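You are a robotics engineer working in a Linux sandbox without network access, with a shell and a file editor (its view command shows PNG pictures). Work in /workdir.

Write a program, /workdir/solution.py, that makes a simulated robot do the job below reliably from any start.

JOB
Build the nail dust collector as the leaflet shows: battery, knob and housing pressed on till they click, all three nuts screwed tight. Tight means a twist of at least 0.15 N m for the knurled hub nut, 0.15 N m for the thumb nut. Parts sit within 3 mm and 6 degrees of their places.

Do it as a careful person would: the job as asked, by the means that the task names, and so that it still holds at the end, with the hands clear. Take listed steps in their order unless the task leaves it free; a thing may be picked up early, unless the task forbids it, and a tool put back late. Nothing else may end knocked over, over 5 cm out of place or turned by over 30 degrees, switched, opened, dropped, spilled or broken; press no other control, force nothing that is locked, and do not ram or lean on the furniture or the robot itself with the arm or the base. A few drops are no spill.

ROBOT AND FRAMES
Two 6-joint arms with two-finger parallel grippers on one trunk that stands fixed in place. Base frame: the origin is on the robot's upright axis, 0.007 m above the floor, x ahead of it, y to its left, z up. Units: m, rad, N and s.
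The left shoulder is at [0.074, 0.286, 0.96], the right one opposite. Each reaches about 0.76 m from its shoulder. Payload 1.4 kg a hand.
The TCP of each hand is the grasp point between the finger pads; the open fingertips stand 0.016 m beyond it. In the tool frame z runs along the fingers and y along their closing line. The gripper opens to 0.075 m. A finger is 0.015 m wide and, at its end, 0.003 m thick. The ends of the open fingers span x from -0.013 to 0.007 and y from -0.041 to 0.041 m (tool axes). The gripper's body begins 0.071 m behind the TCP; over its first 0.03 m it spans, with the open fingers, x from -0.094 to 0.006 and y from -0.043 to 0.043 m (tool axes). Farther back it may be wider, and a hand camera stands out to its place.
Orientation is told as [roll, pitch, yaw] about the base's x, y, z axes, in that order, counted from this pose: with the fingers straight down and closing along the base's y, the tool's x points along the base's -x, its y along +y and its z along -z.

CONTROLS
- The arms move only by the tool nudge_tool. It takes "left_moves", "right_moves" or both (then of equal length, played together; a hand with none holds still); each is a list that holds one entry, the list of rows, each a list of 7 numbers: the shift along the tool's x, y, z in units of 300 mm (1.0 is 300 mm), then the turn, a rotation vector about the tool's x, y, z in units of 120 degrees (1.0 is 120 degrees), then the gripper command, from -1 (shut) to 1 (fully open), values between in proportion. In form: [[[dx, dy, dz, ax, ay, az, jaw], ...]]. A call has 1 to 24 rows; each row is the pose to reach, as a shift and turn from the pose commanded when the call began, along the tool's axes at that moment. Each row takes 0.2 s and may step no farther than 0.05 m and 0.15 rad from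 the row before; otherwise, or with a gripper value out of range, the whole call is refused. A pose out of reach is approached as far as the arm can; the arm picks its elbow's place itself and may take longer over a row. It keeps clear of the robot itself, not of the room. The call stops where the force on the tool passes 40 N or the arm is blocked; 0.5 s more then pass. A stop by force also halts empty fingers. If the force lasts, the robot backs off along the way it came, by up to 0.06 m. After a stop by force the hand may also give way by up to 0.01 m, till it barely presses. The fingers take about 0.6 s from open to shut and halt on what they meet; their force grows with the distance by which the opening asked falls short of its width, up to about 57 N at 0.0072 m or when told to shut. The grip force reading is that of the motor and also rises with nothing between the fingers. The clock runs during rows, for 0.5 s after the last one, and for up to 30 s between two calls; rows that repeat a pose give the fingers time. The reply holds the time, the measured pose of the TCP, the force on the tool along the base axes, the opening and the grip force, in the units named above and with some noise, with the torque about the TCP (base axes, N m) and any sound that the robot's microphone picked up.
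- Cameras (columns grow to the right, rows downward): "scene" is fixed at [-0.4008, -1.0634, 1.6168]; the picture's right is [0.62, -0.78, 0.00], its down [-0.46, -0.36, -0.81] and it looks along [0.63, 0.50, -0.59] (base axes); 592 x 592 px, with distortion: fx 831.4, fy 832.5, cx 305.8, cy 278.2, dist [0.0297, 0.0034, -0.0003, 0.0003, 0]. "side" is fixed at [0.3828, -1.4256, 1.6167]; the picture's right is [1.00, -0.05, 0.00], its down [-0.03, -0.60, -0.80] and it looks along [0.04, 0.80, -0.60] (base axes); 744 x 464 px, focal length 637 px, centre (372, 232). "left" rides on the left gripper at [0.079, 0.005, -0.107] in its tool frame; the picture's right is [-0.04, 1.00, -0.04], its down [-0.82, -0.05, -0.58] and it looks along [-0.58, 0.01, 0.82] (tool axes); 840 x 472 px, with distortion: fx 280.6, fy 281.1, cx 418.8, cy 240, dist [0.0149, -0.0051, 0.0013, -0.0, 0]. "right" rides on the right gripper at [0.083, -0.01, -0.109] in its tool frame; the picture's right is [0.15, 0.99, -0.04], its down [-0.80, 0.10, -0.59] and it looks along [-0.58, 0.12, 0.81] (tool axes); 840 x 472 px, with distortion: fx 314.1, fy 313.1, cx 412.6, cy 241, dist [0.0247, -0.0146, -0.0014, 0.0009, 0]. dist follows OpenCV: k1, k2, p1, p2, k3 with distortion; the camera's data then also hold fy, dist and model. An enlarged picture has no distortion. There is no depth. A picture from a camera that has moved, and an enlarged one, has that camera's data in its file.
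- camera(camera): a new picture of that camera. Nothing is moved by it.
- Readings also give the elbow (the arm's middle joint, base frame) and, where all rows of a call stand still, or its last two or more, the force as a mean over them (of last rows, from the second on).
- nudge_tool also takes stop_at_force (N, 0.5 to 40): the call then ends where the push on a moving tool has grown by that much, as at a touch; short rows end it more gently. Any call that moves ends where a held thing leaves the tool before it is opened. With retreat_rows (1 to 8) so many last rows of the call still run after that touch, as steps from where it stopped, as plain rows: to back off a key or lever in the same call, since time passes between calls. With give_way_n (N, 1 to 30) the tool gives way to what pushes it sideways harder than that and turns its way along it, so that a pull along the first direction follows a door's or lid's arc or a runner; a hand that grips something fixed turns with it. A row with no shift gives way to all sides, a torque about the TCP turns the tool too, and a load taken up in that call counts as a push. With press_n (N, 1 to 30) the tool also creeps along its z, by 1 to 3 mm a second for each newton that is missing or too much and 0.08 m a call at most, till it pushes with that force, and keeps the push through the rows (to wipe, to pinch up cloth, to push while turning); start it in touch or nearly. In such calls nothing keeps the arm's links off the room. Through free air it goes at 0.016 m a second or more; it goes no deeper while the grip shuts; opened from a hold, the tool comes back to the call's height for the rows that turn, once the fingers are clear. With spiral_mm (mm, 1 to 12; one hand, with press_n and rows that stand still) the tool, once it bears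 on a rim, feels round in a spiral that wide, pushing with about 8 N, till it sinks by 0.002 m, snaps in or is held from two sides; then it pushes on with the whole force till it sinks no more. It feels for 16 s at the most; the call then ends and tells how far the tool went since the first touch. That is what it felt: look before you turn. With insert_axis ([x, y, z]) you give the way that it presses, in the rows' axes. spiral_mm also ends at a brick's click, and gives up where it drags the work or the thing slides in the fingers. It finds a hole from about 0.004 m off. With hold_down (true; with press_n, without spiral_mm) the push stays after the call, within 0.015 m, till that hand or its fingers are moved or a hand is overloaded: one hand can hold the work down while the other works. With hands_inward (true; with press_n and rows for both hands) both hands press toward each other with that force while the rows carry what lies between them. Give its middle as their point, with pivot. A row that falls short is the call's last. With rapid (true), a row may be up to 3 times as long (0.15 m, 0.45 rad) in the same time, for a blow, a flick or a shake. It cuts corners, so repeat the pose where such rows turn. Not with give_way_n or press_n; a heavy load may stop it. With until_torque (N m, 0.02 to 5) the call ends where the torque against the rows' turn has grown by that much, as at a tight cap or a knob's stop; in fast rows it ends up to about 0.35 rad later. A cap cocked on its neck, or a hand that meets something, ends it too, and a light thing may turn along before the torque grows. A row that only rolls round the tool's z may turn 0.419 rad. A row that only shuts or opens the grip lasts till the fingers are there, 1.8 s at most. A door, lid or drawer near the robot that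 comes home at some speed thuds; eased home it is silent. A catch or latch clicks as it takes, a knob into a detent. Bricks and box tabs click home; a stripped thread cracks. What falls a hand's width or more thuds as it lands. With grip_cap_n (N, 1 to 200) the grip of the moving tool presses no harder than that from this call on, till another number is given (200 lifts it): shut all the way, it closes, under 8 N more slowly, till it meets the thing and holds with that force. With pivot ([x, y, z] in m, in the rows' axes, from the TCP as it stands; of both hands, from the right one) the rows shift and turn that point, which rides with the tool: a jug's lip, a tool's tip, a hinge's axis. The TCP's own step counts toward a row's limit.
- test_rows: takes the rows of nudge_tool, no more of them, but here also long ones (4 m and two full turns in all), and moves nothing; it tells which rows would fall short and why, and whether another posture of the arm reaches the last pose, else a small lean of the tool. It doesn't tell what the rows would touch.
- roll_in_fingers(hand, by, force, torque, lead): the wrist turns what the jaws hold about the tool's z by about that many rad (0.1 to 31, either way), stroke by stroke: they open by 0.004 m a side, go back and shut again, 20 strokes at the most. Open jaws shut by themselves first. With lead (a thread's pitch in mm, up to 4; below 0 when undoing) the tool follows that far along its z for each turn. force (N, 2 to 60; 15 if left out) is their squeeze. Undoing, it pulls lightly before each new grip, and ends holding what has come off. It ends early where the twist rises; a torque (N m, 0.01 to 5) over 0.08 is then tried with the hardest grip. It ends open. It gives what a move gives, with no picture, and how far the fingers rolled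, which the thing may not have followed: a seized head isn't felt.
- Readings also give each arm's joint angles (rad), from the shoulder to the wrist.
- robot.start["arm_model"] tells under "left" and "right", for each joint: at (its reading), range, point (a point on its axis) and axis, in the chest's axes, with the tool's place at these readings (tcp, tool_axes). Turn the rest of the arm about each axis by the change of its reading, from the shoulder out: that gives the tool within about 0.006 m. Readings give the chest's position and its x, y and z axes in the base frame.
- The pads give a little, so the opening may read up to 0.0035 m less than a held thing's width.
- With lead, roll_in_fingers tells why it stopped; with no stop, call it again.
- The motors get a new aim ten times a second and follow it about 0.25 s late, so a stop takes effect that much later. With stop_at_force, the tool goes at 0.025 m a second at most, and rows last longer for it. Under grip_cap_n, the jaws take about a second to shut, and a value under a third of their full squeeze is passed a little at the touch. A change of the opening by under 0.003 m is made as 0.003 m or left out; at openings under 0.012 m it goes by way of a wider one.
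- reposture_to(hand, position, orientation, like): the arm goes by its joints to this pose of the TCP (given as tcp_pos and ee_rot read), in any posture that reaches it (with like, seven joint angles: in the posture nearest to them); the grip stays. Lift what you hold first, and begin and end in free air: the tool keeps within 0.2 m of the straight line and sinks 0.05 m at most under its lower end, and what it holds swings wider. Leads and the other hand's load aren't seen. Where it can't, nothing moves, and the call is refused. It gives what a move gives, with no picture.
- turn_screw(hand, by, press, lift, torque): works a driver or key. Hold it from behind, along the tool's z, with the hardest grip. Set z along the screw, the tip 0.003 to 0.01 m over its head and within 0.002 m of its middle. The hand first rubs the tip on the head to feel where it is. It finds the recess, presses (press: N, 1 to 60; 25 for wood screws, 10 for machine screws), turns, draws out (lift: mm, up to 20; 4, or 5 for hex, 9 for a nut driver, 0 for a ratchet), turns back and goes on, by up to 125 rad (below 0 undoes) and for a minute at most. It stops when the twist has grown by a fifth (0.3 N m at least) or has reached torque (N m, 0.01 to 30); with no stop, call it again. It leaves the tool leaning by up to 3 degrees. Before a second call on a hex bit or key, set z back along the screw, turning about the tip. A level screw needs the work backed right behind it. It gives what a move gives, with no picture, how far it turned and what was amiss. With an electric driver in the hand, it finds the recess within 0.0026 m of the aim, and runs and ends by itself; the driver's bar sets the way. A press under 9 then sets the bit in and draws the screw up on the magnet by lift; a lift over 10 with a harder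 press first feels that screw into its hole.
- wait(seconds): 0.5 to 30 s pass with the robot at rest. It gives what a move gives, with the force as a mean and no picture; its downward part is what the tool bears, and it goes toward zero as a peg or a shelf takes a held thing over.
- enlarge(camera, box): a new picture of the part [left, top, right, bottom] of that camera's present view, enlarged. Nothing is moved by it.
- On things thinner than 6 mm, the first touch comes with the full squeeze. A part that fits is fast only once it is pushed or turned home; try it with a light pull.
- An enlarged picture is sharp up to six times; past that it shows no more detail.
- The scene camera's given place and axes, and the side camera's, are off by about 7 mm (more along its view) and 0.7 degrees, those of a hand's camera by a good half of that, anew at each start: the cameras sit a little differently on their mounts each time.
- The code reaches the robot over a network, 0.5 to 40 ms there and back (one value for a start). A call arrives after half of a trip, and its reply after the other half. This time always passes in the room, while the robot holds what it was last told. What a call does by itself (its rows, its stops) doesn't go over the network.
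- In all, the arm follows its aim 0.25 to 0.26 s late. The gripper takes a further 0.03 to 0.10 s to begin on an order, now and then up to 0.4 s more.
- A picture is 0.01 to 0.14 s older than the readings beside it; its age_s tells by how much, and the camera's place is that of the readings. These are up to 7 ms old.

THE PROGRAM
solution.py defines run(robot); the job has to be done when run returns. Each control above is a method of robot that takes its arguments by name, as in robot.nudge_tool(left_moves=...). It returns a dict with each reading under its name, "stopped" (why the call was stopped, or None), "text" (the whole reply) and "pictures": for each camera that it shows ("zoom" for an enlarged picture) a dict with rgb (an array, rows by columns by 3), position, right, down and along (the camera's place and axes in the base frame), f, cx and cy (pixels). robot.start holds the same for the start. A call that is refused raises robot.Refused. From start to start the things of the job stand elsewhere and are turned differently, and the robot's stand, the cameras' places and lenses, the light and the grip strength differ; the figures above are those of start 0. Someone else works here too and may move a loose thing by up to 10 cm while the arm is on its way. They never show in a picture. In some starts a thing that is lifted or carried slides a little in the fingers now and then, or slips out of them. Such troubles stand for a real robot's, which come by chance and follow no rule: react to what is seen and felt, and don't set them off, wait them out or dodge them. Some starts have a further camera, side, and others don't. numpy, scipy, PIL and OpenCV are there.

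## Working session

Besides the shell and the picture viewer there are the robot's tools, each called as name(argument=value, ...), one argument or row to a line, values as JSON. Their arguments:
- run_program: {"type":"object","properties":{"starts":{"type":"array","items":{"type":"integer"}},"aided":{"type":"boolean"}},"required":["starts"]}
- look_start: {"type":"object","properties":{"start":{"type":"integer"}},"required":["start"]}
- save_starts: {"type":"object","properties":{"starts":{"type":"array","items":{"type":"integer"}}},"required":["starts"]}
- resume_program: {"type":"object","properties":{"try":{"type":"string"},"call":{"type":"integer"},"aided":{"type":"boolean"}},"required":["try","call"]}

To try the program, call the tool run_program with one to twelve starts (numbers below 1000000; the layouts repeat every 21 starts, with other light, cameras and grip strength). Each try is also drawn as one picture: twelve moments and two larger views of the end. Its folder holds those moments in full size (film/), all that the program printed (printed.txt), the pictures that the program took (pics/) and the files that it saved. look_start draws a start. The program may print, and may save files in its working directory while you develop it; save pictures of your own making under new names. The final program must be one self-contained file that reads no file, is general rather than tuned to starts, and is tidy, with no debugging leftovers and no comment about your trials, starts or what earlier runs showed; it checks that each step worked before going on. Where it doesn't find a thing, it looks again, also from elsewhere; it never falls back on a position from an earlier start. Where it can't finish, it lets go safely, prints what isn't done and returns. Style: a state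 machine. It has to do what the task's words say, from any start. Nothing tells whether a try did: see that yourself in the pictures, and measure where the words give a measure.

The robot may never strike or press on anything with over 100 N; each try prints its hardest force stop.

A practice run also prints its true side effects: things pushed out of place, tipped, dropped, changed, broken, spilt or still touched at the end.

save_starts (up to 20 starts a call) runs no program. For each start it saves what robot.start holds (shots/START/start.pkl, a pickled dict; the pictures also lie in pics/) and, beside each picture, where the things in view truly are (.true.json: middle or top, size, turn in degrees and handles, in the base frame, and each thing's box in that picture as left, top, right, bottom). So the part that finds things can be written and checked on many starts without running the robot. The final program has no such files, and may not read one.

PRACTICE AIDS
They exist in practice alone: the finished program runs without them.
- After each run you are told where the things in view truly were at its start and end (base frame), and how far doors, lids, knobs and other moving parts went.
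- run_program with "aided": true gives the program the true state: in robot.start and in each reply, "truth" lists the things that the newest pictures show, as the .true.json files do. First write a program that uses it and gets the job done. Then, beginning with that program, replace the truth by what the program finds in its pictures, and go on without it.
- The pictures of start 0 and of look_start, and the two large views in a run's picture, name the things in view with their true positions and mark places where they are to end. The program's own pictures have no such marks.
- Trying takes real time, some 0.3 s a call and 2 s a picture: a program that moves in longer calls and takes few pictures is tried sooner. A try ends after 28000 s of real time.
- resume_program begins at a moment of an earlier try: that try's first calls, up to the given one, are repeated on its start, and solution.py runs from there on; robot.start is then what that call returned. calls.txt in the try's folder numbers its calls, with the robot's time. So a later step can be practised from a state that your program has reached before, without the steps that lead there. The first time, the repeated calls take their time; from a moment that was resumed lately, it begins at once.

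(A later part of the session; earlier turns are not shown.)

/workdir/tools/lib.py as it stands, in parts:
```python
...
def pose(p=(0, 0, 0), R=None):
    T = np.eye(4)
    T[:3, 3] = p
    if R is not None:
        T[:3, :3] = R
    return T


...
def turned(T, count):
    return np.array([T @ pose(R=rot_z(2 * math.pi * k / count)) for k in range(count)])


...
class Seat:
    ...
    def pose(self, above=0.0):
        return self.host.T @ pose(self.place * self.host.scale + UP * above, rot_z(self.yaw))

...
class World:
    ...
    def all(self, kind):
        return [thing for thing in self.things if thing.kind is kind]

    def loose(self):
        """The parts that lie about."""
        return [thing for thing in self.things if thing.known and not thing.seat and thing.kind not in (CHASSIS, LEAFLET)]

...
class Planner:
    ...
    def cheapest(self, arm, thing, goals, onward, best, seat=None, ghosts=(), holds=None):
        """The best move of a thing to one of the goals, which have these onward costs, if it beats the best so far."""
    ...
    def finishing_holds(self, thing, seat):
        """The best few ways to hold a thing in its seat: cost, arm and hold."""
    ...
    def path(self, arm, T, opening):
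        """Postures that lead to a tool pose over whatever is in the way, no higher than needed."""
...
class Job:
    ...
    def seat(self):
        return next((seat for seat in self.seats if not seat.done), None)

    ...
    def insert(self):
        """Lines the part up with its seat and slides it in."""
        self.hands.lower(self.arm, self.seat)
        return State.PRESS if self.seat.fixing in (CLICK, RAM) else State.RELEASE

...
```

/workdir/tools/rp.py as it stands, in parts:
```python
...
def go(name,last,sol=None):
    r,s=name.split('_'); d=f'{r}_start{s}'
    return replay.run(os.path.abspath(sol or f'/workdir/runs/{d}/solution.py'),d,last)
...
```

```bash
cd /workdir && cat src/70_hands.py src/55_world.py
```

```text
# ---------------------------------------------------------------- what the hands can do

# Where a hand looks over the table from: swing inwards (degrees), reach and height (m), and tilt (degrees).
PARKED = {"right": (-30, 0.18, 0.08, 15), "left": (8, 0.18, 0.08, 15)}
LOOKOUTS = [{"right": (10, 0.26, 0.1, 15), "left": (45, 0.3, 0.1, 15)},
            {"right": (-10, 0.22, 0.06, 0), "left": (40, 0.26, 0.06, 0)},
            {"right": (-25, 0.28, 0.1, 15), "left": (15, 0.28, 0.1, 15)},
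            {"left": PARKED["left"], "right": (40, 0.3, 0.06, 0)},
            {"left": PARKED["left"], "right": (15, 0.44, 0.06, 10)},
            PARKED]


class Hands:
    TOUCH, FIRM = 6.0, 31.0
    # The twist (N m) that is read of a tight nut, the wrist's own friction included, and that which ends a fast stroke.
    TIGHT, RUN_DOWN = 0.22, 0.25
    SOFT_SQUEEZE = 2.0 * MM
    # Where to try again, along and across the camera's view. Along it, a thing that catches too low seems too far off.
    PECKS = np.array([(0, 0), (1, 0), (-1, 0), (2, 0.5), (-2, -0.5), (0.5, -1.3), (-0.5, 1.3), (0, 0)]) * MM

    def __init__(self, world, scout, planner):
        self.world, self.scout, self.planner = world, scout, planner

    def travel(self, arm, T, opening=None):
        aims = arm.aims_for(self.planner.path(arm, T, opening or arm.width))
        arm.move(aims + aims[-1:] * 2, opening)

    def stand(self, arm, stance):
        swing, reach, height, tilt = stance
        swing *= arm.sign * DEG
        T = pose(arm.base + rot_z(swing) @ (reach, 0, height), hand_axes(swing, tilt * DEG))
        if not arm.load and norm(gap(T, arm.T)[:3]) > 0.03:
            self.travel(arm, T, FULL_OPENING)

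    def spread_out(self, stances):
        for side, stance in stances.items():
            self.stand(getattr(self.world, side), stance)

    def make_way(self, arm):
        self.spread_out({side: stance for side, stance in PARKED.items() if side != arm.side})

    def circle(self, arm, thing):
        """Looks at a thing from three sides, which tells much about the arm and the size of the kit."""
        self.make_way(arm)
        ahead, reach = heading(thing.middle - arm.base), min(0.42, distance_from(arm, thing.middle) - 0.08)
        for height, turn in ((0.16, -0.7), (0.11, 0.7), (0.12, 0.0)):
            place = arm.base + rot_z(ahead) @ (reach, 0, thing.middle[2] + height - arm.base[2])
            self.travel(arm, pose(place, hand_axes(ahead + turn, 0.3)))
            self.world.find_fingers(arm)
            self.world.look(arm.camera, thing)

    def watch(self, arm, thing, landmarks=()):
        """Sees where a thing and at least one of the landmarks are. Looks again, and farther afield, if one is missed."""
        world, camera = self.world, arm.camera
        if arm.load and not arm.grips:
            raise Setback(f"the {thing.name} has slipped out of the fingers")
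        if landmarks:
            world.chassis.loosen(spread((0.3, 0.3, 0), (0, 0, 0.15)))
        for doubt, margin in ((1, 0.04 if landmarks else 0.02), (3, 0.07)):
            view = world.snap(camera, thing.corners(), margin)
            marks = {mark: world.sight(camera, view, mark) for mark in landmarks}
            adrift = any(True not in marks.values() or doubt == 1 and world.shows(camera, view, mark)
                         for mark in landmarks if marks[mark] is False)
            seen = world.sight_load(arm, view, doubt) if arm.load is thing else world.sight(camera, view, thing)
            if seen and not adrift and (arm.load is not thing or self.pinched(arm)):
                return
            arm.doubt(2)
            if not seen and arm.load is not thing:
                thing.loosen(spread(5, 6))
            if adrift:
                world.chassis.loosen(spread((15, 15, 0), (0, 0, 6)))
        world.lose(world.chassis if adrift else thing)

    @staticmethod
    def pinched(arm):
        thing = arm.load
        return thing.shape.distance(apply(inv(thing.local), [PINCH, *(TIPS + PINCH)]) / thing.scale).min() < 1 * MM

    def inspect(self, arm, thing, afresh):
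        """Sees how a loose thing lies."""
        def found(radius):
            return self.scout.examine(arm.camera, thing, thing.middle, radius + 0.4 * thing.shape.extent, 0.35)

        thing.loosen(spread((3, 3, 1), (0.5, 0.5, 2)))
        if not (afresh and thing.kind is not CHASSIS and found(0.015) or self.world.look(arm.camera, thing) or found(0.04)):
            self.scout.mistaken.append((thing.kind, thing.middle))
            self.world.lose(thing)

    @staticmethod
    def depth(thing, hand):
        """How far the fingertips are below a thing's top."""
        return max(0.0, thing.corners()[:, 2].max() - apply(hand, TIPS + PINCH)[:, 2].min())

    def hover(self, move, height):
        return raised(move.hand, self.depth(move.thing, move.hand) + height)

    def grasp(self, move):
        """Takes a thing from just above it, lifts it and sees how it sits between the fingers."""
        arm, thing, planned = move.arm, move.thing, move.thing.middle

        def hand(above=0.0):
            return shifted(move.hand, thing.middle - planned + UP * above)

        arm.go(hand(3 * MM))
        for _ in range(3):
            if not self.world.hides(thing, arm.camera.T[:3, 3]):
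                self.watch(arm, thing)
            miss = norm(gap(hand(), arm.T)[:2])
            arm.go(hand())
            if miss < 2.5 * MM:
                break
        if norm(gap(hand(), arm.T)[:3]) > 5 * MM:
            raise Setback(f"the hand did not get to the {thing.name}")
        if thing.kind is DAMPER:
            arm.pinch(move.width - self.SOFT_SQUEEZE)
        else:
            arm.jaws(0.0)
        if not arm.grips or abs(arm.width - move.width) > 6 * MM:
            raise Setback(f"the fingers missed the {thing.name}")
        thing.local = inv(thing.parent.T) @ shifted(move.source, thing.middle - planned)
        thing.attach(arm)
        arm.load = thing
        thing.loosen(spread((0.5, 4, 0.3), (4, 1, 4)), pose(PINCH))
        thing.pin(inv(move.hand) @ move.source, spread((1e3, 0.5, 1e3), (1.5, 1e3, 1.5)))
        arm.rise(0.06 if thing.kind is CHASSIS else 0.03)
        thing.loosen(spread(0.3, (0.3, 2, 0.3)), pose(PINCH))
        if thing.kind in (MOTOR, IMPELLER):
            thing.loosen(spread(0, (0, 0, 12)), thing.local)
        gripped = apply(inv(thing.local), PINCH)
        if not self.world.look(arm.camera, thing):
            self.watch(arm, thing)
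        slide = apply(thing.local, gripped) - PINCH
        if norm(slide) > 5 * MM or thing.kind is DAMPER and slide @ arm.T[2, :3] < -2 * MM:
            raise Setback(f"the {thing.name} has slid between the fingers")

    def carry(self, arm, T):
        self.travel(arm, T @ inv(arm.load.local))

    @staticmethod
    def check_turn(thing, goal):
        if norm(gap(goal, thing.T)[3:]) > 9 * DEG:
            raise Setback(f"the {thing.name} has turned between the fingers")

    def touch_down(self, arm, goal):
        arm.go(raised(goal, 3 * MM) @ inv(arm.load.local))
        if arm.load.kind is DAMPER:
            arm.go(raised(goal, -2.5 * MM) @ inv(arm.load.local))
        else:
            self.feel_down(arm)

    def feel_down(self, arm):
        touch = max(self.TOUCH - 1, min(arm.force[2], self.TOUCH) + 3)
        for _ in range(25):
            if arm.force[2] > touch:
                return
            arm.rise(-3 * MM)
        raise Setback(f"nothing bears the {arm.load.name}")

    def drag(self, arm, goal, thing, shift):
        """Lowers what is held over a thing, draws both over the table and lifts it off again."""
        start = raised(goal, -2.5 * MM) @ inv(arm.load.local)
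        for share in (0, *np.linspace(0, 1, 8)):
            start = raised(start, 1.5 * MM * (arm.force[2] > self.TOUCH))
            arm.go(shifted(start, share * shift), pace=0.006)
        arm.go(shifted(arm.T, -8 * MM * unit(shift)))
        arm.rise(0.04)
        thing.put(self.world.table, shifted(thing.T, shift - 0.015 * unit(shift)), spread((10, 10, 1), 1))
        self.watch(arm, arm.load)

    def align(self, arm, seat, edge, aside):
        """Brings the held thing over its seat, just clear of an edge at this height, or higher if it catches there."""
        thing, above, beside, miss = arm.load, edge + 3 * MM, math.inf, np.zeros(6)
        for slack in np.linspace(0.9, 1.8, 8) * MM * (2 if seat.fixing == RAM else 1):
            if arm.force[2] > self.TOUCH:
                arm.relax(3 * MM)
                above += 2 * MM
            self.watch(arm, thing, seat.landmarks)
            if seat.has_caught(thing):
                return
            goal = shifted(seat.nearest(thing.T, above), aside)
            self.check_turn(thing, goal)
            last, miss = miss[:2], gap(goal, thing.T)
            if norm(miss[:2]) < slack and abs(miss[2]) < 2 * MM and norm(miss[3:]) * max(0.05, thing.shape.extent) < slack:
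                return
            lift = 2 * MM if norm(miss[:2]) > max(2 * MM, 0.8 * beside) else 0.0
            above, beside = above + lift, norm(miss[:2])
            if beside + norm(miss[3:]) * thing.shape.extent > 8 * MM:
                lift += 8 * MM
            overshot = miss[:2] @ last < -0.4 * last @ last
            arm.go(raised(goal, lift) @ inv(thing.local), 0.5 if overshot else 1.0 if norm(miss[:3]) > 3 * MM else 0.7)
        raise Setback(f"the {thing.name} could not be lined up")

    def sink(self, arm, seat, step, steer, aside=0.0):
        """Moves the held thing down into its seat by a step, and somewhat towards its middle."""
        thing, most = arm.load, spread(1.5, 1.5)
        goal = shifted(seat.nearest(thing.T, seat.misfit(thing)[1]), aside)
        hand = nudged(thing.T, np.clip(gap(goal, thing.T) * steer, -most, most)) @ inv(thing.local)
        arm.go(raised(hand, -step), pace=0.003)
        self.watch(arm, thing, seat.landmarks)

    def lower(self, arm, seat):
        """Slides the held thing into its seat as far as it goes easily. Where it catches, it is tried a little aside."""
        thing, touches, touching, aside, soft = arm.load, 0, False, 0.0, seat.kind is DAMPER
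        partway = seat.fixing in (CLICK, THREAD)
        rim = seat.mouth - (5 if soft else 3.5 if partway else 2.3) * MM
        bottom = rim - 2 * MM if soft else 1 * MM
        enough = rim if soft or partway else seat.proud
        self.align(arm, seat, seat.mouth, aside)
        for _ in range(36):
            above, grip = seat.misfit(thing)[1], thing.seen_from(arm.camera)
            touches += touching
            if above < bottom or touches > len(self.PECKS) or touching and above < enough:
                break
            if touching:
                enough += 0.15 * MM * (seat.fixing == THREAD)
                peck = self.PECKS[touches - 1] * (1.0 if soft else 0.6 if above > rim else 0.35)
                peck[0] += soft * 0.7 * np.clip(seat.mouth - 1.2 * MM - above, -2 * MM, 3 * MM)
                aside = rot_z(heading(thing.middle - arm.camera.T[:3, 3])) @ (*peck, 0)
                arm.rise(max(0.0, arm.reading[2, 3] - arm.aim[2, 3]) + 2 * MM)
                self.align(arm, seat, seat.mouth if above > rim else above, aside)
            else:
                careful = seat.fixing != RAM and (above > rim or seat.fixing or soft)
                self.sink(arm, seat, min(3 * MM if careful else 6 * MM, above - bottom + 1.2 * MM), 0.6, aside)
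            slid = np.any(np.abs(gap(thing.seen_from(arm.camera), grip)) > spread(0.8, 3))
            touching = arm.force[2] > (0.4 if soft else 1) * self.TOUCH or slid and seat.fixing != THREAD
        if seat.misfit(thing)[1] > enough:
            raise Setback(f"the {thing.name} did not go into its seat")

    def press(self, arm, seat):
        """Pushes till a click is heard. A part that may have shot past its catch is eased back through it."""
        for _ in range(18):
            if arm.clicked or arm.force[2] > self.FIRM:
                break
            self.sink(arm, seat, 2.5 * MM, np.repeat([0.0, 0.6 * (seat.fixing == CLICK)], 3))
        arm.relax()
        for _ in range(16):
            if arm.clicked:
                return
            arm.rise(0.7 * MM)
        raise Setback(f"no click was heard under the {arm.load.name}")

    def let_go(self, arm, bearer):
        thing = arm.load
        if arm.force[2] > 4:
            arm.relax()
        arm.jaws(arm.width + RELEASE_GAP + 1 * MM)
        thing.attach(bearer)
        arm.load = None
        thing.loosen(spread((2, 2, 4), 3))
        arm.rise(self.depth(thing, arm.T) + 0.012, 0.008)
        arm.move([arm.aim])

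    def tighten(self, arm, aims):
        """Bears down and turns on in small steps. Tells whether the twist came well over tight, or stayed over it."""
        grip, surplus = inv(aims[0]) @ raised(arm.aim, -3 * MM), 0.0
        for (A, B), share in itertools.product(zip(aims, aims[1:]), (0.5, 1.0)):
            arm.move([nudged(A, share * gap(B, A)) @ grip] * 2)
            surplus = (surplus + arm.twist - self.TIGHT) * (arm.twist > self.TIGHT)
            if surplus > self.TIGHT:
                break
        arm.rise(2.5 * MM)
        return surplus > self.TIGHT

    def turn(self, arm, seat, holds):
        """Gives a nut one stroke. Tells how far it went with ease, whether the twist rose, and whether it is tight."""
        nut, opening = seat.thing, arm.opening

        def reached():
            return int(np.argmin([norm(gap(aim, arm.reading)[3:]) for aim in aims]))

        for _ in range(4):
            nut.loosen(spread((0, 0, 0.7), 0))
            self.watch(arm, nut, seat.landmarks)
            hands = seat.pose(seat.misfit(nut)[1]) @ holds
            miss = norm(gap(hands[0], arm.T)[:2])
            arm.go(hands[0])
            if miss < 2 * MM:
                break
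        aims = [raised(aim, -1.5 * MM) for aim in arm.aims_for(inverse(arm.base, hands))]
        arm.jaws(0.0)
        if abs(arm.width - nut.kind.grips[0][1] * nut.scale) > 4 * MM:
            raise Setback(f"the fingers missed the {nut.name}")
        stopped = bool(arm.play(aims[1:], until_torque=self.RUN_DOWN))
        easy = reached()
        tight = stopped and self.tighten(arm, aims[easy:])
        arm.jaws(opening)
        if stopped:
            arm.aim = arm.reading
        arm.move([raised(aim, 3.5 * MM) for aim in aims[reached()::-1] + aims[:1]])
        axis = pose(nut.seen_from(self.world.table)[:3, 3])
        self.world.chassis.loosen(spread((1.5, 1.5, 0), (0, 0, 4 if stopped else 0.5)), axis)
        return easy * norm(gap(holds[0], holds[1])[3:]), stopped, tight


# ---------------------------------------------------------------- the robot and the table

class World:
    FIT_ERROR, SQUASHED_FIT_ERROR = spread((0.12, 0.12, 0.5), 0.25), spread((0.15, 0.15, 40), 2)

    def __init__(self, robot):
        self.robot, self.belief = robot, Belief()
        self.left, self.right = self.arms = [Arm(robot, self.belief, side) for side in ("left", "right")]
        self.fixed = [Camera(self.belief, name, robot.start["pictures"][name])
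                      for name in ("scene", "side") if name in robot.start["pictures"]]
        self.table = Frame(self.belief, None, pose((0, 0, self.right.base[2] - 0.22)), spread((0, 0, 15), 0))
        self.things = [Thing(self.belief, kind) for kind in KIT for _ in range(kind.count)]
        self.chassis, self.housing, self.boards = self.all(CHASSIS)[0], self.all(HOUSING)[0], []

    def all(self, kind):
        return [thing for thing in self.things if thing.kind is kind]

    def loose(self):
        """The parts that lie about."""
        return [thing for thing in self.things if thing.known and not thing.seat and thing.kind not in (CHASSIS, LEAFLET)]

    def bodies(self, but=()):
        """What is known to stand on the table."""
        things = [thing for thing in self.things if (self.chassis if thing.seat else thing).known]
        return [thing.body() for thing in things + self.boards if thing not in but]

    def lose(self, thing):
        """Gives a thing up for lost. The chassis will be sought with all that is built on it."""
        thing.known = bool(thing.seat)
        if thing is self.chassis:
            whole = Shape(0)
            for part in [thing] + [part for part in self.things if part.seat]:
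                T = part.seen_from(thing)
                whole.add(part.kind.shape, pose(T[:3, 3] / (thing.scale * MM), T[:3, :3]))
            thing.shape = whole.done()
        raise Setback(f"the {thing.name} is not where it was expected")

    def cast(self, eye, points, but=()):
        """Where rays from the eye first meet a known thing on their way to the points."""
        share = np.ones(len(points))
        for shape, scale, T in self.bodies(but):
            share = np.minimum(share, shape.hits(apply(inv(T), eye) / scale, apply(inv(T), points) / scale).min(0))
        return eye + (points - eye) * share[:, None]

    def hides(self, thing, eye):
        return norm(self.cast(eye, thing.middle[None], [thing])[0] - thing.middle) > thing.shape.extent

    def ground(self, points, but=()):
        """The heights of what lies under the points."""
        points = points * (1, 1, 0) + UP * self.table.T[2, 3]
        return self.cast(points.mean(0) + 20 * UP, points, but)[:, 2]

    def rest(self, thing):
        """Takes it that a thing lies on what is under it."""
        if thing.kind.flip is not None and thing.T[2, 2] < 0:
            thing.local = thing.local @ pose(thing.kind.flip[:3, 3] * thing.scale, thing.kind.flip[:3, :3])
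        thing.attach(self.table)
        T, corners = thing.local, thing.corners()
        around = np.vstack([thing.middle, corners + unit((corners - thing.middle) * (1, 1, 0)) * 8 * MM])
        under = self.ground(around, [thing]) if self.boards else self.table.T[2, 3] + np.array([0, Board.THICKNESS])
        uneven, foot = np.ptp(under) / MM, corners[:, 2].min()
        height, doubt = (under.min(), 1) if self.boards and foot < under.min() else (np.median(under), 1 + 0.6 * uneven)
        level = pose(T[:3, 3] + UP * (height - foot), rot_exp(np.cross(T[:3, 2], UP)) @ T[:3, :3])
        sway = 1e3 if lean(T) > 12 * DEG else 0.3 + uneven / 4
        thing.pin(level, spread((1e4, 1e4, doubt), (sway, sway, 1e3)))

    def occluders(self, camera, but=()):
        hands = [(hand_shape(round(arm.width / MM), arm.camera is not camera), 1.0, arm.T) for arm in self.arms]
        back = inv(camera.T)
        return [(shape, scale, back @ T) for shape, scale, T in self.bodies(but) + hands]

    def shows(self, camera, view, thing):
        """Whether a good part of a thing should be in view."""
        return Outline(view, thing.shape, thing.scale, thing.seen_from(camera), self.occluders(camera, [thing])).share > 0.4

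    def snap(self, camera, points, margin):
        """An enlarged picture of the points with a margin (m) round them, or None if they are out of view."""
        points, whole = apply(inv(camera.T), points), camera.whole
        points = points[points[:, 2] > 0.03]
        if not len(points):
            return None
        uv, pad = whole.project(points), whole.f * margin / points[:, 2:]
        low, high = np.maximum((uv - pad).min(0), 0), np.minimum((uv + pad).max(0), whole.size)
        if np.any(high - low < 4):
            return None
        half = whole.size * min(1.0, max(np.max((high - low) / whole.size), 1 / 6)) / 2
        middle = np.clip((low + high) / 2, half, whole.size - half)
        return self.picture(camera, [*(middle - half), *(middle + half)])

    def picture(self, camera, box=None):
        box = np.rint(box or [0, 0, *camera.whole.size]).astype(int).tolist()
        picture = self.robot.enlarge(camera=camera.name, box=box)["pictures"]["zoom"]
        if camera.parent:
            camera.parent.note(camera_pose(picture) @ inv(camera.given))
        return View(picture)

    def expect(self, camera, frame):
        """A frame's believed pose in a camera's frame, how that hangs on the state, and its covariance."""
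        expected, H = frame.seen_from(camera), frame.jacobian_from(camera)
        if frame.scaled:
            H[:3, self.belief.states[0]] -= expected[:3, 3]
        return expected, H, H @ self.belief.P @ H.T + np.diag(spread(0.5, 0.4) ** 2)

    def accept(self, camera, frame, fit):
        _, H, _ = self.expect(camera, frame)
        before, ray, far = self.belief.scale, unit(fit.T[:3, 3]), norm(fit.T[:3, 3])
        axes = twice(rot_exp(np.cross(UP, ray)))
        squashed = any(arm.load is frame and frame.kind is DAMPER for arm in self.arms)
        error = (self.SQUASHED_FIT_ERROR if squashed else self.FIT_ERROR) * np.repeat([max(1.0, far / 0.2), 1.0], 3)
        error[2] = math.hypot(error[2], far * 0.6 / np.ptp(fit.outline.uv, axis=0).max() / max(fit.share, 0.3))
        soften = np.linalg.inv(np.eye(6) + fit.information @ axes @ np.diag(error ** 2) @ axes.T)

        def residual():
            size = self.belief.scale / before if frame.scaled else 1.0
            return gap(pose(fit.T[:3, 3] * size, fit.T[:3, :3]), frame.seen_from(camera))

        self.belief.update(H, soften @ fit.information, residual, soften @ fit.pull)

    @staticmethod
    def match(view, shape, scale, expected, covariance, others):
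        """The best fit of a shape near where it is expected."""
        middle = apply(expected, shape.middle * scale)
        L, across = lever(middle - expected[:3, 3]), np.eye(3) - np.outer(unit(middle), unit(middle))
        radius = 3 * math.sqrt(np.linalg.eigvalsh(across @ (L @ covariance @ L.T)[:3, :3] @ across)[-1])
        fits = [Fit(view, shape, scale, expected, expected, covariance, others,
                    min(30.0, max(8.0, min(radius, 3 * MM) * view.f / middle[2])))]
        if fits[0].score < 0.8 or radius > 4 * MM:
            telling = np.eye(3) - np.outer(expected[:3, 2], expected[:3, 2]) * (shape.extent < 0.02)
            variances, axes = np.linalg.eigh(telling @ covariance[3:, 3:] @ telling)
            step = max(4 * DEG, 2.5 * MM / shape.extent)
            count = min(8, int(2.5 * math.sqrt(variances[-1]) / step + 0.5))
            poses = [pose(middle, rot_exp(axes[:, -1] * k * step)) @ shifted(expected, -middle)
                     for k in range(-count, count + 1)]
            fits += [Fit(view, shape, scale, start, expected, covariance, others, reach)
                     for _, start, reach in search(view, shape, scale, poses, radius + 3 * MM, others, 2)]
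        for fit in fits:
            d = gap(fit.T, expected)
            fit.surprise = d @ np.linalg.solve(covariance, d)
        return max(fits, key=lambda fit: fit.score - 0.002 * fit.surprise / max(fit.share, 0.25))

    def sight(self, camera, view, thing, rival=-math.inf):
        """Learns from a view where a thing is. Tells whether it was seen, or None if too little of it shows.
        The more its pose surprises, the more plainly that has to beat a rival score."""
        expected, _, covariance = self.expect(camera, thing)
        if not view or apply(expected, thing.shape.middle)[2] < 0.03:
            return False
        fit = self.match(view, thing.shape, thing.scale, expected, covariance, self.occluders(camera, [thing]))
        shaded = thing.seat or thing.kind is DAMPER and thing.parent in self.arms
        least = max(rival + 0.08 + 0.015 * fit.surprise, 0.37 if shaded else thing.kind.least_score)
        if fit.score < least or fit.surprise > 60:
            return False
        if fit.count < 60 and fit.share < (0.05 if fit.score > 0.75 else 0.12):
            return None
        self.accept(camera, thing, fit)
        thing.score = fit.score
        return True

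    def sight_load(self, arm, view, slip):
        """Sees that the held thing is there. Its pose is changed only if it plainly has slid between the fingers."""
        thing, camera, certain = arm.load, arm.camera, self.belief.P.copy()
        if not view:
            return False
        T, others = thing.seen_from(camera), self.occluders(camera, [thing])
        still = Fit(view, thing.shape, thing.scale, T, T, np.diag(spread(0.03, 0.03) ** 2), others, 4)
        if still.score > 0.9 * thing.score:
            return True
        slide = 2.0 if thing.kind is DAMPER else 0.6
        thing.loosen(slip * spread((slide, 0.15, slide), (0.4, 7, 0.4)), pose(PINCH))
        thing.loosen(spread((0, 0, 4 * (slip - 1)), 0), inv(arm.T))
        if self.sight(camera, view, thing, still.score):
            return True
        self.belief.P = certain
        return still.score > 0.6 * thing.score

    def look(self, camera, thing):
        return self.sight(camera, self.snap(camera, thing.corners(), 0.02), thing)

    def find_fingers(self, arm):
        """Learns how a hand's camera sits from where it sees the fingers."""
        shape = hand_shape(round(arm.width / MM, 1), body=False, fine=True)
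        view = self.snap(arm.camera, apply(arm.T, shape.corners[shape.corners[:, 2] > -0.02]), 0.02)
        expected, _, covariance = self.expect(arm.camera, arm)
        fit = self.match(view, shape, 1.0, expected, covariance, [])
        if fit.score > 0.5:
            self.accept(arm.camera, arm, fit)
        return fit.score > 0.5
```

```bash
cd /workdir && cat exp/dev.py lg sm && cat tools/rp.py && wc -l runs/043_start365/my.txt runs/043_start368/my.txt runs/043_start347/my.txt
```

```text
import pickle, sys, traceback, os, time as _time
np.set_printoptions(precision=1, suppress=True, linewidth=220)
START = int(os.getcwd().split('start')[-1].split('_')[0]) if 'start' in os.getcwd() else 0
class Recorder:
    def __init__(s, robot):
        s._r = robot; s.start = robot.start; s.Refused = robot.Refused; s.truth = robot.start.get('truth')
        s._f = open('log.pkl', 'wb'); s._save('start', {}, robot.start); s.n = 0; s.real = 0; s.pics = 0; s.t = 0; s.last = robot.start
        global REC, OUT, FITS; REC = s; OUT = open('my.txt', 'w'); FITS = open('fits.pkl', 'wb')
    def _save(s, name, kw, r):
        d = dict(r); d['pictures'] = {k: {a: b for a, b in v.items() if a != 'rgb'} for k, v in r['pictures'].items()}
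        pickle.dump((name, kw, d), s._f); s._f.flush()
    def __getattr__(s, name):
        def f(**kw):
            if os.path.exists('/workdir/STOP') or _time.time() - T0 > LIMIT: say('TIMEOUT'); raise Quit
            t = _time.time(); s.n += 1
            r = getattr(s._r, name)(**kw); s.real += _time.time() - t; s._save(name, kw, r); s.pics += len(r['pictures'])
            if r.get('truth'): s.truth = r['truth']
            if 'time' in r:
                s.t = r['time']; s.last = r
                extra = {k: v for k, v in r.items() if k not in s.start and k != 'truth' and not any(x in k for x in ('mean force', 'joints allow', 'stops so', 'stopped'))}
                h = 'left' if 'left_moves' in kw else 'right'; rows = kw.get(h + '_moves', [[]])[0]
                say('     mv', h[0], len(rows), 'F', r[h + '_contact_force'], 'M', r[h + '_ft_torque'], 'w', round(r[h + '_gripper_width'] * 1e3, 1), r[h + '_grip_force'], 'z', r[h + '_tcp_pos'][2])
                if r['stopped'] or extra: say('   CALL', name, '|', r['stopped'], extra)
            return r
        return f
class Quit(BaseException): pass
T0 = _time.time(); LIMIT = 9000
def say(*a):
    print(f'[{REC.n} p{REC.pics} {REC.t:.0f}s]', *a, file=OUT, flush=True)
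TRUE = {'collector chassis': CHASSIS, 'fan housing': HOUSING, 'pleated filter': FILTER, 'top grille': GRILLE, 'fan motor': MOTOR, 'impeller': IMPELLER, 'battery pack': BATTERY, 'speed knob': KNOB, 'fan damper': DAMPER, 'knurled hub nut': HUB_NUT, 'thumb nut': THUMB_NUT}
def truth_of(thing):
    c = [t for t in (REC.truth or []) if TRUE.get(t['name']) is thing.kind]
    return min(c, key=lambda t: norm(np.array(t['centre']) - thing.middle)) if c else None
def err(thing):
    t = truth_of(thing)
    return f"err {(thing.middle - t['centre']) * 1e3} tilt {lean(thing.T) / DEG:.0f}/{t['tilt']}" if t else f'tilt {lean(thing.T) / DEG:.0f}'
def wrapm(cls, name):
    def deco(g):
        f = getattr(cls, name); setattr(cls, name, lambda self, *a, **k: g(f, self, *a, **k))
    return deco
ALL = []
@wrapm(Fit, '__init__')
def _(f, self, *a, **k): f(self, *a, **k); ALL.append(self)
_match = World.match
def _m(*a): World.last = _match(*a); return World.last
World.match = staticmethod(_m)
@wrapm(World, 'accept')
def _(f, self, camera, frame, fit): World.last = fit; f(self, camera, frame, fit)
@wrapm(World, 'sight')
def _(f, self, camera, view, thing, *a):
    World.last = None; ref = camera.parent or camera; before = thing.seen_from(ref); ok = f(self, camera, view, thing, *a); F = World.last
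    if F:
        say('    sight', camera.name[0], thing.name, 'ok' if ok else 'NO', '%.2f sh %.2f su %.0f' % (F.score, F.share, F.surprise), gap(thing.seen_from(ref), before) * 1e3, err(thing))
        pickle.dump((REC.pics, thing.name, thing.scale, F.T, F.score, ok), FITS); FITS.flush()
    return ok
@wrapm(World, 'sight_load')
def _(f, self, arm, view, slip):
    ALL.clear(); ok = f(self, arm, view, slip); t = arm.load
    if not ALL: return ok
    t.still = ALL[0]; say('    held', t.name, 'ok' if ok else 'NO', '%.2f/%.2f' % (t.still.score, t.score), err(t))
    pickle.dump((REC.pics, t.name, t.scale, t.seen_from(arm.camera), t.still.score, ok), FITS); return ok
@wrapm(Scout, 'examine')
def _(f, self, camera, thing, place, *a, **k):
    ALL.clear(); ok = f(self, camera, thing, place, *a, **k); F = World.last if ok else max(ALL, key=lambda x: x.score * min(1, x.share / .7), default=None)
    say('    exam', camera.name, thing.name, 'ok' if ok else 'NO', F and '%.2f sh %.2f' % (F.score, F.share), place * 1e3, err(thing) if ok else '')
    if F: pickle.dump((REC.pics, thing.name, thing.scale, F.T, F.score, ok), FITS); FITS.flush()
    return ok
@wrapm(Hands, 'watch')
def _(f, self, arm, thing, landmarks=(), **k):
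    f(self, arm, thing, landmarks, **k)
    if landmarks and JOB.seat:
        d = inv(JOB.seat.nearest(thing.T)) @ thing.T; say('   fit', gap(thing.T, JOB.seat.nearest(thing.T)) * 1e3, 'lag', gap(arm.aim, arm.reading)[:3] * 1e3, 'F', arm.force)
def _state(name):
    @wrapm(Job, name)
    def _(f, self):
        m = self.move; s = self.seat
        say('STATE', name, s and s.kind.name, *([m.thing.name, m.arm.side, 'cost %.1f' % m.cost, 'seat' if m.seat else m.goal[:2, 3] * 1e3, 'r %.2f' % distance_from(m.arm, m.thing.middle), 'tilt %.0f' % (math.acos(-m.hand[2, 2].clip(-1, 1)) / DEG), 'w %.0f' % (m.width * 1e3)] if name in ('approach', 'carry') else []),
            *(['scale %.3f cpu %.0f real %.0f' % (self.world.belief.scale, _time.process_time(), _time.time() - T0)] if name in ('choose', 'finish') else []))
        try: return f(self)
        except Setback as e: say('SETBACK', name, e); raise
        except Exception: say('SETBACK BUG', traceback.format_exc()); raise
for _s in State:
    if _s.name != 'END': _state(_s.name.lower())
def run(robot):
    global JOB
    JOB = Job(Recorder(robot))
    JOB.MOST_SETBACKS = 5
    try: JOB.run()
    except Quit: print('quit')
    say('END', sum(s.done for s in JOB.seats), len(JOB.seats))
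SKIP, UPTO = 0, 15
@wrapm(Job, 'survey')
def _(f, self):
    r = f(self)
    for s in self.seats[:SKIP]: s.done = True
    return r
@wrapm(Job, 'choose')
def _(f, self):
    if UPTO < 15 and all(s.done for s in self.seats[:UPTO]): raise Quit
    return f(self)
#!/usr/bin/env python3
"""lg RUN_START first last [regex]: log lines of these calls"""
import sys,re
r,s=sys.argv[1].split('_'); a,b=int(sys.argv[2]),int(sys.argv[3]); pat=sys.argv[4] if len(sys.argv)>4 else ''
for l in open(f'/workdir/runs/{r}_start{s}/my.txt'):
    m=re.match(r'\[(\d+) (p\d+) \d+s\]',l)
    if m and a<=int(m[1])<=b and re.search(pat,l):
        l=l[m.end():]; l=re.sub(r' M \[.*?\]','',l) if 'M' not in pat else l
        print(m[1],m[2],re.sub(r'\s+',' ',l.replace(',','')).replace('[ ','[').replace(' ]',']')[:150])
#!/usr/bin/env python3
"""sm RUN : one line of states per try, and the setbacks"""
import sys,glob,re
for d in sorted(glob.glob(f'/workdir/runs/{sys.argv[1]}*'),key=lambda d:int(re.findall(r'start(\d+)',d)[0])):
    L=open(d+'/my.txt').read().split('\n'); out=[]; S=[]; last=''
    for l in L:
        if 'STATE carry' in l: w=l.split(' cost')[0].split(); out.append(w[-2][:3]+w[-1][0].upper()+('' if ' seat ' in l else '~'))
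        if 'SETBACK' in l: out.append('!'); S.append('   '+l[:150].replace('SETBACK ',''))
        if 'cpu' in l: last=l.split('scale')[1]
    st=int(re.findall(r'start(\d+)',d)[0])
    print(d.split('/')[-1],'L%d'%(st%21),L[-2][:40],last,' '.join(out))
    if S: print('\n'.join(S[:int(sys.argv[2]) if len(sys.argv)>2 else 5]))
"""rp.py RUN_START last_call [solution]: replays and draws the believed world to /tmp/m.png; importable"""
import sys,os; sys.path.insert(0,'/workdir/tools')
import replay,cv2,top,numpy as np
def go(name,last,sol=None):
    r,s=name.split('_'); d=f'{r}_start{s}'
    return replay.run(os.path.abspath(sol or f'/workdir/runs/{d}/solution.py'),d,last)
if __name__=='__main__':
    S=go(sys.argv[1],int(sys.argv[2]),*sys.argv[3:]); J=S.JOB; w=J.world
    cv2.imwrite('/tmp/m.png',top.top(w,[J.move.thing.body(J.move.goal)] if J.move.arm else []))
    for b in w.boards: print(b.T[:3,3]*1e3,b.half*2,S.heading(b.T[:3,0])/S.DEG)
    print([(t['centre'],t['size'],t['yaw']) for t in S.REC.start.get('truth') or [] if 'board' in t['name']])
def upgrade(m):
    """puts the present src's functions and methods into a replayed module"""
    import ast,glob
    src=''.join(open(f).read() for f in sorted(glob.glob('/workdir/src/*.py')))
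    for n in ast.parse(src).body:
        if isinstance(n,ast.FunctionDef) and n.name not in('run','hand_shape'): exec(compile(ast.Module([n],[]),'new','exec'),m.__dict__)
        if isinstance(n,ast.ClassDef) and hasattr(m,n.name):
            for f in n.body:
                if isinstance(f,ast.FunctionDef) and 'super()' not in ast.unparse(f):
                    d={}; exec(compile(ast.Module([f],[]),'new','exec'),m.__dict__,d); setattr(getattr(m,n.name),f.name,d[f.name])
def view(m,name,call):
    import rlog
    r,s=name.split('_'); p=rlog.load(f'{r}_start{s}')[call][2]['pictures']['zoom']; return m.View(dict(p,rgb=cv2.imread(p['file'])[...,::-1]))
  2087 runs/043_start365/my.txt
  1444 runs/043_start368/my.txt
  2105 runs/043_start347/my.txt
  5636 total
```

```bash
cd /workdir && cp -r src src_v7 && ./sm 043 8 && ./lg 043_365 0 5000 'STATE' | tail -60
```

```text
043_start347 L11 [1175 p368 1548s] END 15 15  0.991 cpu 141 real 3290 motL~ chaR~ knoR batR~ batR damR damL damL damL motR impL nutR houL griR~ griR griR~ filR ! filR ! filR~ filR griR nutR nutR~ nutR
   [657 p240 790s] insert the chassis is not where it was expected
   [668 p247 809s] insert the chassis is not where it was expected
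043_start359 L2 [1005 p312 1312s] END 15 15  0.952 cpu 106 real 2918 knoR batR~ batR damR damR damR damR motR impR~ impR nutR ! houL~ houR griR griR~ filR griR nutR ! nutR !
   [381 p178 364s] insert INJECTED after thread
   [659 p260 759s] insert INJECTED after thread
   [796 p284 1001s] insert INJECTED after thread
043_start360 L3 [1083 p354 1418s] END 15 15  0.945 cpu 130 real 2925 knoR batR~ batR~ batR damL damL damL houL~ ! damL~ damR motR impR nutR~ nutR houR griR griR~ filR griR nutR nutR
   [301 p140 317s] approach the damper is not where it was expected
043_start361 L4 [1002 p319 1272s] END 15 15  0.931 cpu 105 real 2831 knoR batR~ batR damR damR damR damL~ damR motR impR nutR houL~ houR griR griR~ filR griR ! nutR nutR
   [648 p252 734s] approach the thumb nut is not where it was expected
043_start362 L5 [1064 p326 1364s] END 15 15  0.960 cpu 111 real 3181 knoR batR~ batR~ batR damR damR damL damL~ damR motR impL nutR~ nutR ! houL griR griR~ filR griR nutR ! nutR !
   [422 p182 438s] insert INJECTED after thread
   [727 p271 834s] insert INJECTED after thread
   [909 p307 1110s] insert INJECTED after thread
043_start363 L6 [1130 p357 1367s] END 15 15  0.933 cpu 115 real 2903 knoR batR~ batR damR damL~ damR damL~ damR damR motR impL~ impR nutR houL~ houR griR griR~ filR griR nutR nutR
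043_start364 L7 [1246 p384 1602s] END 15 15  0.926 cpu 123 real 3354 batR~ nutR~ chaR~ knoR batR damR damR damL~ damR damL~ damR motR impL~ impR nutR houL~ houR griR griR~ filR griR nutR nutR
043_start365 L8 [1300 p416 1504s] END 14 15  1.012 cpu 137 real 2707 knoR batR~ batR damR~ damR damR damR damR motL~ motR impR nutR~ nutR~ nutR ! houL~ houR griR griR~ filR griR nutR ! nutR~ nutR~ nutR~ nutR~ nutR~ nutR~ nutR~ nutR~ nutR~ nutR~ nutR~ nutR~ nutR~ nutR~ nutR~ nutR~ nutR~ nutR~ nutR~
   [461 p195 485s] insert INJECTED after thread
   [770 p288 909s] insert INJECTED after thread
043_start366 L9 [1193 p355 1566s] END 15 15  0.936 cpu 131 real 3417 knoR batR~ batR damR~ damL damR damL~ damR damL~ damR motL impL nutR houL griR griR~ filR griR ! griR nutR nutR
   [716 p257 851s] carry the right arm was stopped: stopped in row 9 (right hand): the held thing left the tool; the commanded pose is now the me
043_start367 L10 [1262 p399 1676s] END 15 15  0.946 cpu 139 real 3257 motR~ chaR~ filR~ knoR~ ! knoR batR~ batR damL damR damL~ damR damL~ damR motR impL nutR filR~ houL nutR~ griR~ griR griR~ filR griR nutR nutR
   [138 p66 135s] set_down the knob is not where it was expected
043_start368 L11 [882 p328 1111s] END 8 15  0.992 cpu 162 real 2277 motL~ chaR~ knoR batR~ batR damR damL ! damR ! damR~ damR~ damR~ damR ! damR ! damR damL~ damR damL~ damR ! motR~ motR impL~ impR nutR ! ! ! ! !
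   [253 p111 252s] check the damper does not sit in its place
   [288 p119 306s] insert the chassis is not where it was expected
   [389 p158 438s] insert the chassis is not where it was expected
   [423 p176 472s] check the damper does not sit in its place
   [576 p228 661s] approach the motor is not where it was expected
   [836 p305 1029s] screw the fingers missed the hub nut
   [843 p307 1038s] screw the chassis is not where it was expected
   [855 p314 1060s] screw the chassis is not where it was expected
043_start369 L12 [1045 p324 1354s] END 15 15  0.985 cpu 104 real 2942 knoR batR~ batR damR ! damR damR damL~ damR damL~ damR motR impR nutR houR griR griR~ filR griR nutR nutR
   [163 p80 160s] carry the right arm was stopped: stopped in row 3 (right hand): the held thing left the tool; the commanded pose is now the mea
1043 p348  STATE carry thumb nut thumb nut right cost 5.1 [220. -630.] r 0.37 tilt 28 w 22 
1044 p348  STATE set_down thumb nut 
1055 p350  STATE choose thumb nut scale 1.011 cpu 114 real 2434 
1055 p350  STATE approach thumb nut thumb nut right cost 6.8 [220. -630.] r 0.37 tilt 28 w 23 
1059 p352  STATE grasp thumb nut 
1065 p354  STATE carry thumb nut thumb nut right cost 5.1 [220. -630.] r 0.37 tilt 29 w 22 
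1066 p354  STATE set_down thumb nut 
1077 p356  STATE choose thumb nut scale 1.011 cpu 117 real 2459 
1077 p356  STATE approach thumb nut thumb nut right cost 6.8 [220. -630.] r 0.37 tilt 28 w 23 
1081 p358  STATE grasp thumb nut 
1087 p360  STATE carry thumb nut thumb nut right cost 5.1 [220. -630.] r 0.37 tilt 28 w 22 
1088 p360  STATE set_down thumb nut 
1099 p362  STATE choose thumb nut scale 1.011 cpu 119 real 2484 
1099 p362  STATE approach thumb nut thumb nut right cost 6.8 [220. -630.] r 0.37 tilt 28 w 23 
1103 p364  STATE grasp thumb nut 
1109 p366  STATE carry thumb nut thumb nut right cost 5.1 [220. -630.] r 0.37 tilt 28 w 22 
1110 p366  STATE set_down thumb nut 
1121 p368  STATE choose thumb nut scale 1.011 cpu 121 real 2508 
1121 p368  STATE approach thumb nut thumb nut right cost 6.8 [220. -630.] r 0.37 tilt 28 w 23 
1125 p370  STATE grasp thumb nut 
1131 p372  STATE carry thumb nut thumb nut right cost 5.2 [220. -630.] r 0.37 tilt 28 w 22 
1132 p372  STATE set_down thumb nut 
1143 p374  STATE choose thumb nut scale 1.011 cpu 123 real 2533 
1143 p374  STATE approach thumb nut thumb nut right cost 6.8 [220. -630.] r 0.37 tilt 28 w 23 
1147 p376  STATE grasp thumb nut 
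1153 p378  STATE carry thumb nut thumb nut right cost 5.1 [220. -630.] r 0.36 tilt 28 w 22 
1154 p378  STATE set_down thumb nut 
1165 p380  STATE choose thumb nut scale 1.012 cpu 125 real 2557 
1165 p380  STATE approach thumb nut thumb nut right cost 6.8 [220. -630.] r 0.37 tilt 28 w 23 
1169 p382  STATE grasp thumb nut 
1175 p384  STATE carry thumb nut thumb nut right cost 5.1 [220. -630.] r 0.37 tilt 29 w 22 
1176 p384  STATE set_down thumb nut 
1188 p386  STATE choose thumb nut scale 1.012 cpu 127 real 2584 
1188 p386  STATE approach thumb nut thumb nut right cost 6.8 [220. -630.] r 0.37 tilt 28 w 23 
1192 p388  STATE grasp thumb nut 
1198 p390  STATE carry thumb nut thumb nut right cost 5.0 [220. -630.] r 0.37 tilt 28 w 22 
1199 p390  STATE set_down thumb nut 
1210 p392  STATE choose thumb nut scale 1.012 cpu 129 real 2607 
1210 p392  STATE approach thumb nut thumb nut right cost 6.8 [220. -630.] r 0.37 tilt 28 w 23 
1214 p394  STATE grasp thumb nut 
1220 p396  STATE carry thumb nut thumb nut right cost 5.1 [220. -630.] r 0.37 tilt 28 w 22 
1221 p396  STATE set_down thumb nut 
1232 p398  STATE choose thumb nut scale 1.012 cpu 131 real 2631 
1232 p398  STATE approach thumb nut thumb nut right cost 6.8 [220. -630.] r 0.37 tilt 28 w 23 
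1236 p400  STATE grasp thumb nut 
1242 p402  STATE carry thumb nut thumb nut right cost 5.1 [220. -630.] r 0.36 tilt 28 w 22 
1243 p402  STATE set_down thumb nut 
1254 p404  STATE choose thumb nut scale 1.012 cpu 133 real 2657 
1254 p404  STATE approach thumb nut thumb nut right cost 6.8 [220. -630.] r 0.37 tilt 28 w 23 
1258 p406  STATE grasp thumb nut 
1264 p408  STATE carry thumb nut thumb nut right cost 5.2 [220. -630.] r 0.36 tilt 28 w 22 
1265 p408  STATE set_down thumb nut 
1276 p410  STATE choose thumb nut scale 1.012 cpu 135 real 2683 
1276 p410  STATE approach thumb nut thumb nut right cost 6.8 [220. -630.] r 0.37 tilt 28 w 23 
1280 p412  STATE grasp thumb nut 
1286 p414  STATE carry thumb nut thumb nut right cost 5.1 [220. -630.] r 0.37 tilt 28 w 22 
1287 p414  STATE set_down thumb nut 
1298 p416  STATE choose thumb nut scale 1.012 cpu 137 real 2707 
1298 p416  STATE give_up thumb nut 
1298 p416  STATE finish thumb nut scale 1.012 cpu 137 real 2707 
```

```bash
cd /workdir && export OMP_NUM_THREADS=1 && ./lg 043_365 740 1000 'STATE|SETB' | head -40; cat > /tmp/a.py <<'E'
import sys; sys.path.insert(0,'/workdir/tools')
import rp, numpy as np, pickle, cv2, top
S=rp.go('043_365',1000); J=S.JOB; w=J.world; P=J.planner; seat=J.seat
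print(seat.kind.name, seat.pose()[:3,3], [ (t.name,t.middle) for t in w.loose()], w.right.load)
cv2.imwrite('/tmp/m.png',top.top(w,[]))
nut=[t for t in w.all(S.THUMB_NUT) if not t.seat][0]
for c,a,G in P.finishing_holds(nut,seat): print(c,a.side,np.degrees(np.arccos(-G[2,2])),G[:3,2])
for a in w.arms:
    m=P.cheapest(a,nut,S.turned(seat.pose(),seat.turns),0.0,S.NO_MOVE,seat); print(a.side,m.cost)
E
time python /tmp/a.py
```

```text
741 p276  STATE release grille 
745 p277  STATE check grille 
745 p277  STATE choose thumb nut scale 1.011 cpu 87 real 1658 
745 p277  STATE approach thumb nut thumb nut right cost 1.5 seat r 0.28 tilt 0 w 23 
749 p279  STATE grasp thumb nut 
755 p281  STATE carry thumb nut thumb nut right cost 0.9 seat r 0.28 tilt 1 w 22 
757 p281  STATE insert thumb nut 
770 p288  SETBACK insert INJECTED after thread 
770 p288  STATE recover thumb nut 
772 p288  STATE release thumb nut 
777 p289  STATE check thumb nut 
777 p289  STATE choose thumb nut scale 1.011 cpu 92 real 1726 
777 p289  STATE screw thumb nut 
880 p302  STATE choose thumb nut scale 1.010 cpu 98 real 2220 
880 p302  STATE approach thumb nut thumb nut right cost 7.5 [220. -630.] r 0.37 tilt 28 w 23 
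885 p304  STATE grasp thumb nut 
891 p306  STATE carry thumb nut thumb nut right cost 5.3 [220. -630.] r 0.37 tilt 29 w 22 
892 p306  STATE set_down thumb nut 
903 p308  STATE choose thumb nut scale 1.011 cpu 101 real 2250 
903 p308  STATE approach thumb nut thumb nut right cost 6.8 [220. -630.] r 0.37 tilt 28 w 23 
907 p310  STATE grasp thumb nut 
913 p312  STATE carry thumb nut thumb nut right cost 5.2 [220. -630.] r 0.37 tilt 29 w 22 
914 p312  STATE set_down thumb nut 
924 p314  STATE choose thumb nut scale 1.011 cpu 103 real 2275 
924 p314  STATE approach thumb nut thumb nut right cost 6.8 [220. -630.] r 0.37 tilt 28 w 23 
928 p316  STATE grasp thumb nut 
934 p318  STATE carry thumb nut thumb nut right cost 5.0 [220. -630.] r 0.36 tilt 29 w 22 
935 p318  STATE set_down thumb nut 
946 p320  STATE choose thumb nut scale 1.011 cpu 104 real 2301 
946 p320  STATE approach thumb nut thumb nut right cost 6.8 [220. -630.] r 0.37 tilt 28 w 23 
950 p322  STATE grasp thumb nut 
956 p324  STATE carry thumb nut thumb nut right cost 5.1 [220. -630.] r 0.37 tilt 29 w 22 
957 p324  STATE set_down thumb nut 
968 p326  STATE choose thumb nut scale 1.011 cpu 106 real 2330 
968 p326  STATE approach thumb nut thumb nut right cost 6.8 [220. -630.] r 0.37 tilt 28 w 23 
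972 p328  STATE grasp thumb nut 
978 p330  STATE carry thumb nut thumb nut right cost 5.1 [220. -630.] r 0.37 tilt 29 w 22 
979 p330  STATE set_down thumb nut 
989 p332  STATE choose thumb nut scale 1.011 cpu 108 real 2355 
989 p332  STATE approach thumb nut thumb nut right cost 6.8 [220. -630.] r 0.36 tilt 28 w 23 
stop at 462
quit
hub nut [ 0.5 -0.3  0.8] [('grille', array([ 0.5, -0.7,  0.8])), ('filter', array([ 0.5, -0.5,  0.8])), ('housing', array([0.6, 0.1, 0.8])), ('hub nut', array([ 0.5, -0.3,  0.8])), ('thumb nut', array([ 0.2, -0.6,  0.8])), ('thumb nut', array([ 0.3, -0.3,  0.8]))] <sol.Thing object at 0x7f8080cf5050>
0.23057501406832107 right 7.000000000000024 [ 0.1  0.  -1. ]
0.5179759862438664 right 14.0 [ 0.2  0.  -1. ]
0.6442147746392981 right 0.0 [ 0.  0. -1.]
1.6286339768372866 right 21.0 [ 0.4  0.  -0.9]
1.8712481792499904 right 6.9999999999999725 [-0.1  0.  -1. ]
3.5596682791025147 right 27.999999999999996 [ 0.5  0.  -0.9]
4.167025183495055 right 14.0 [-0.2  0.  -1. ]
6.316869164208272 right 35.00000000000002 [ 0.6  0.  -0.8]
left inf
right inf
real	1m3.165s
user	1m0.836s
sys	0m1.567s
```

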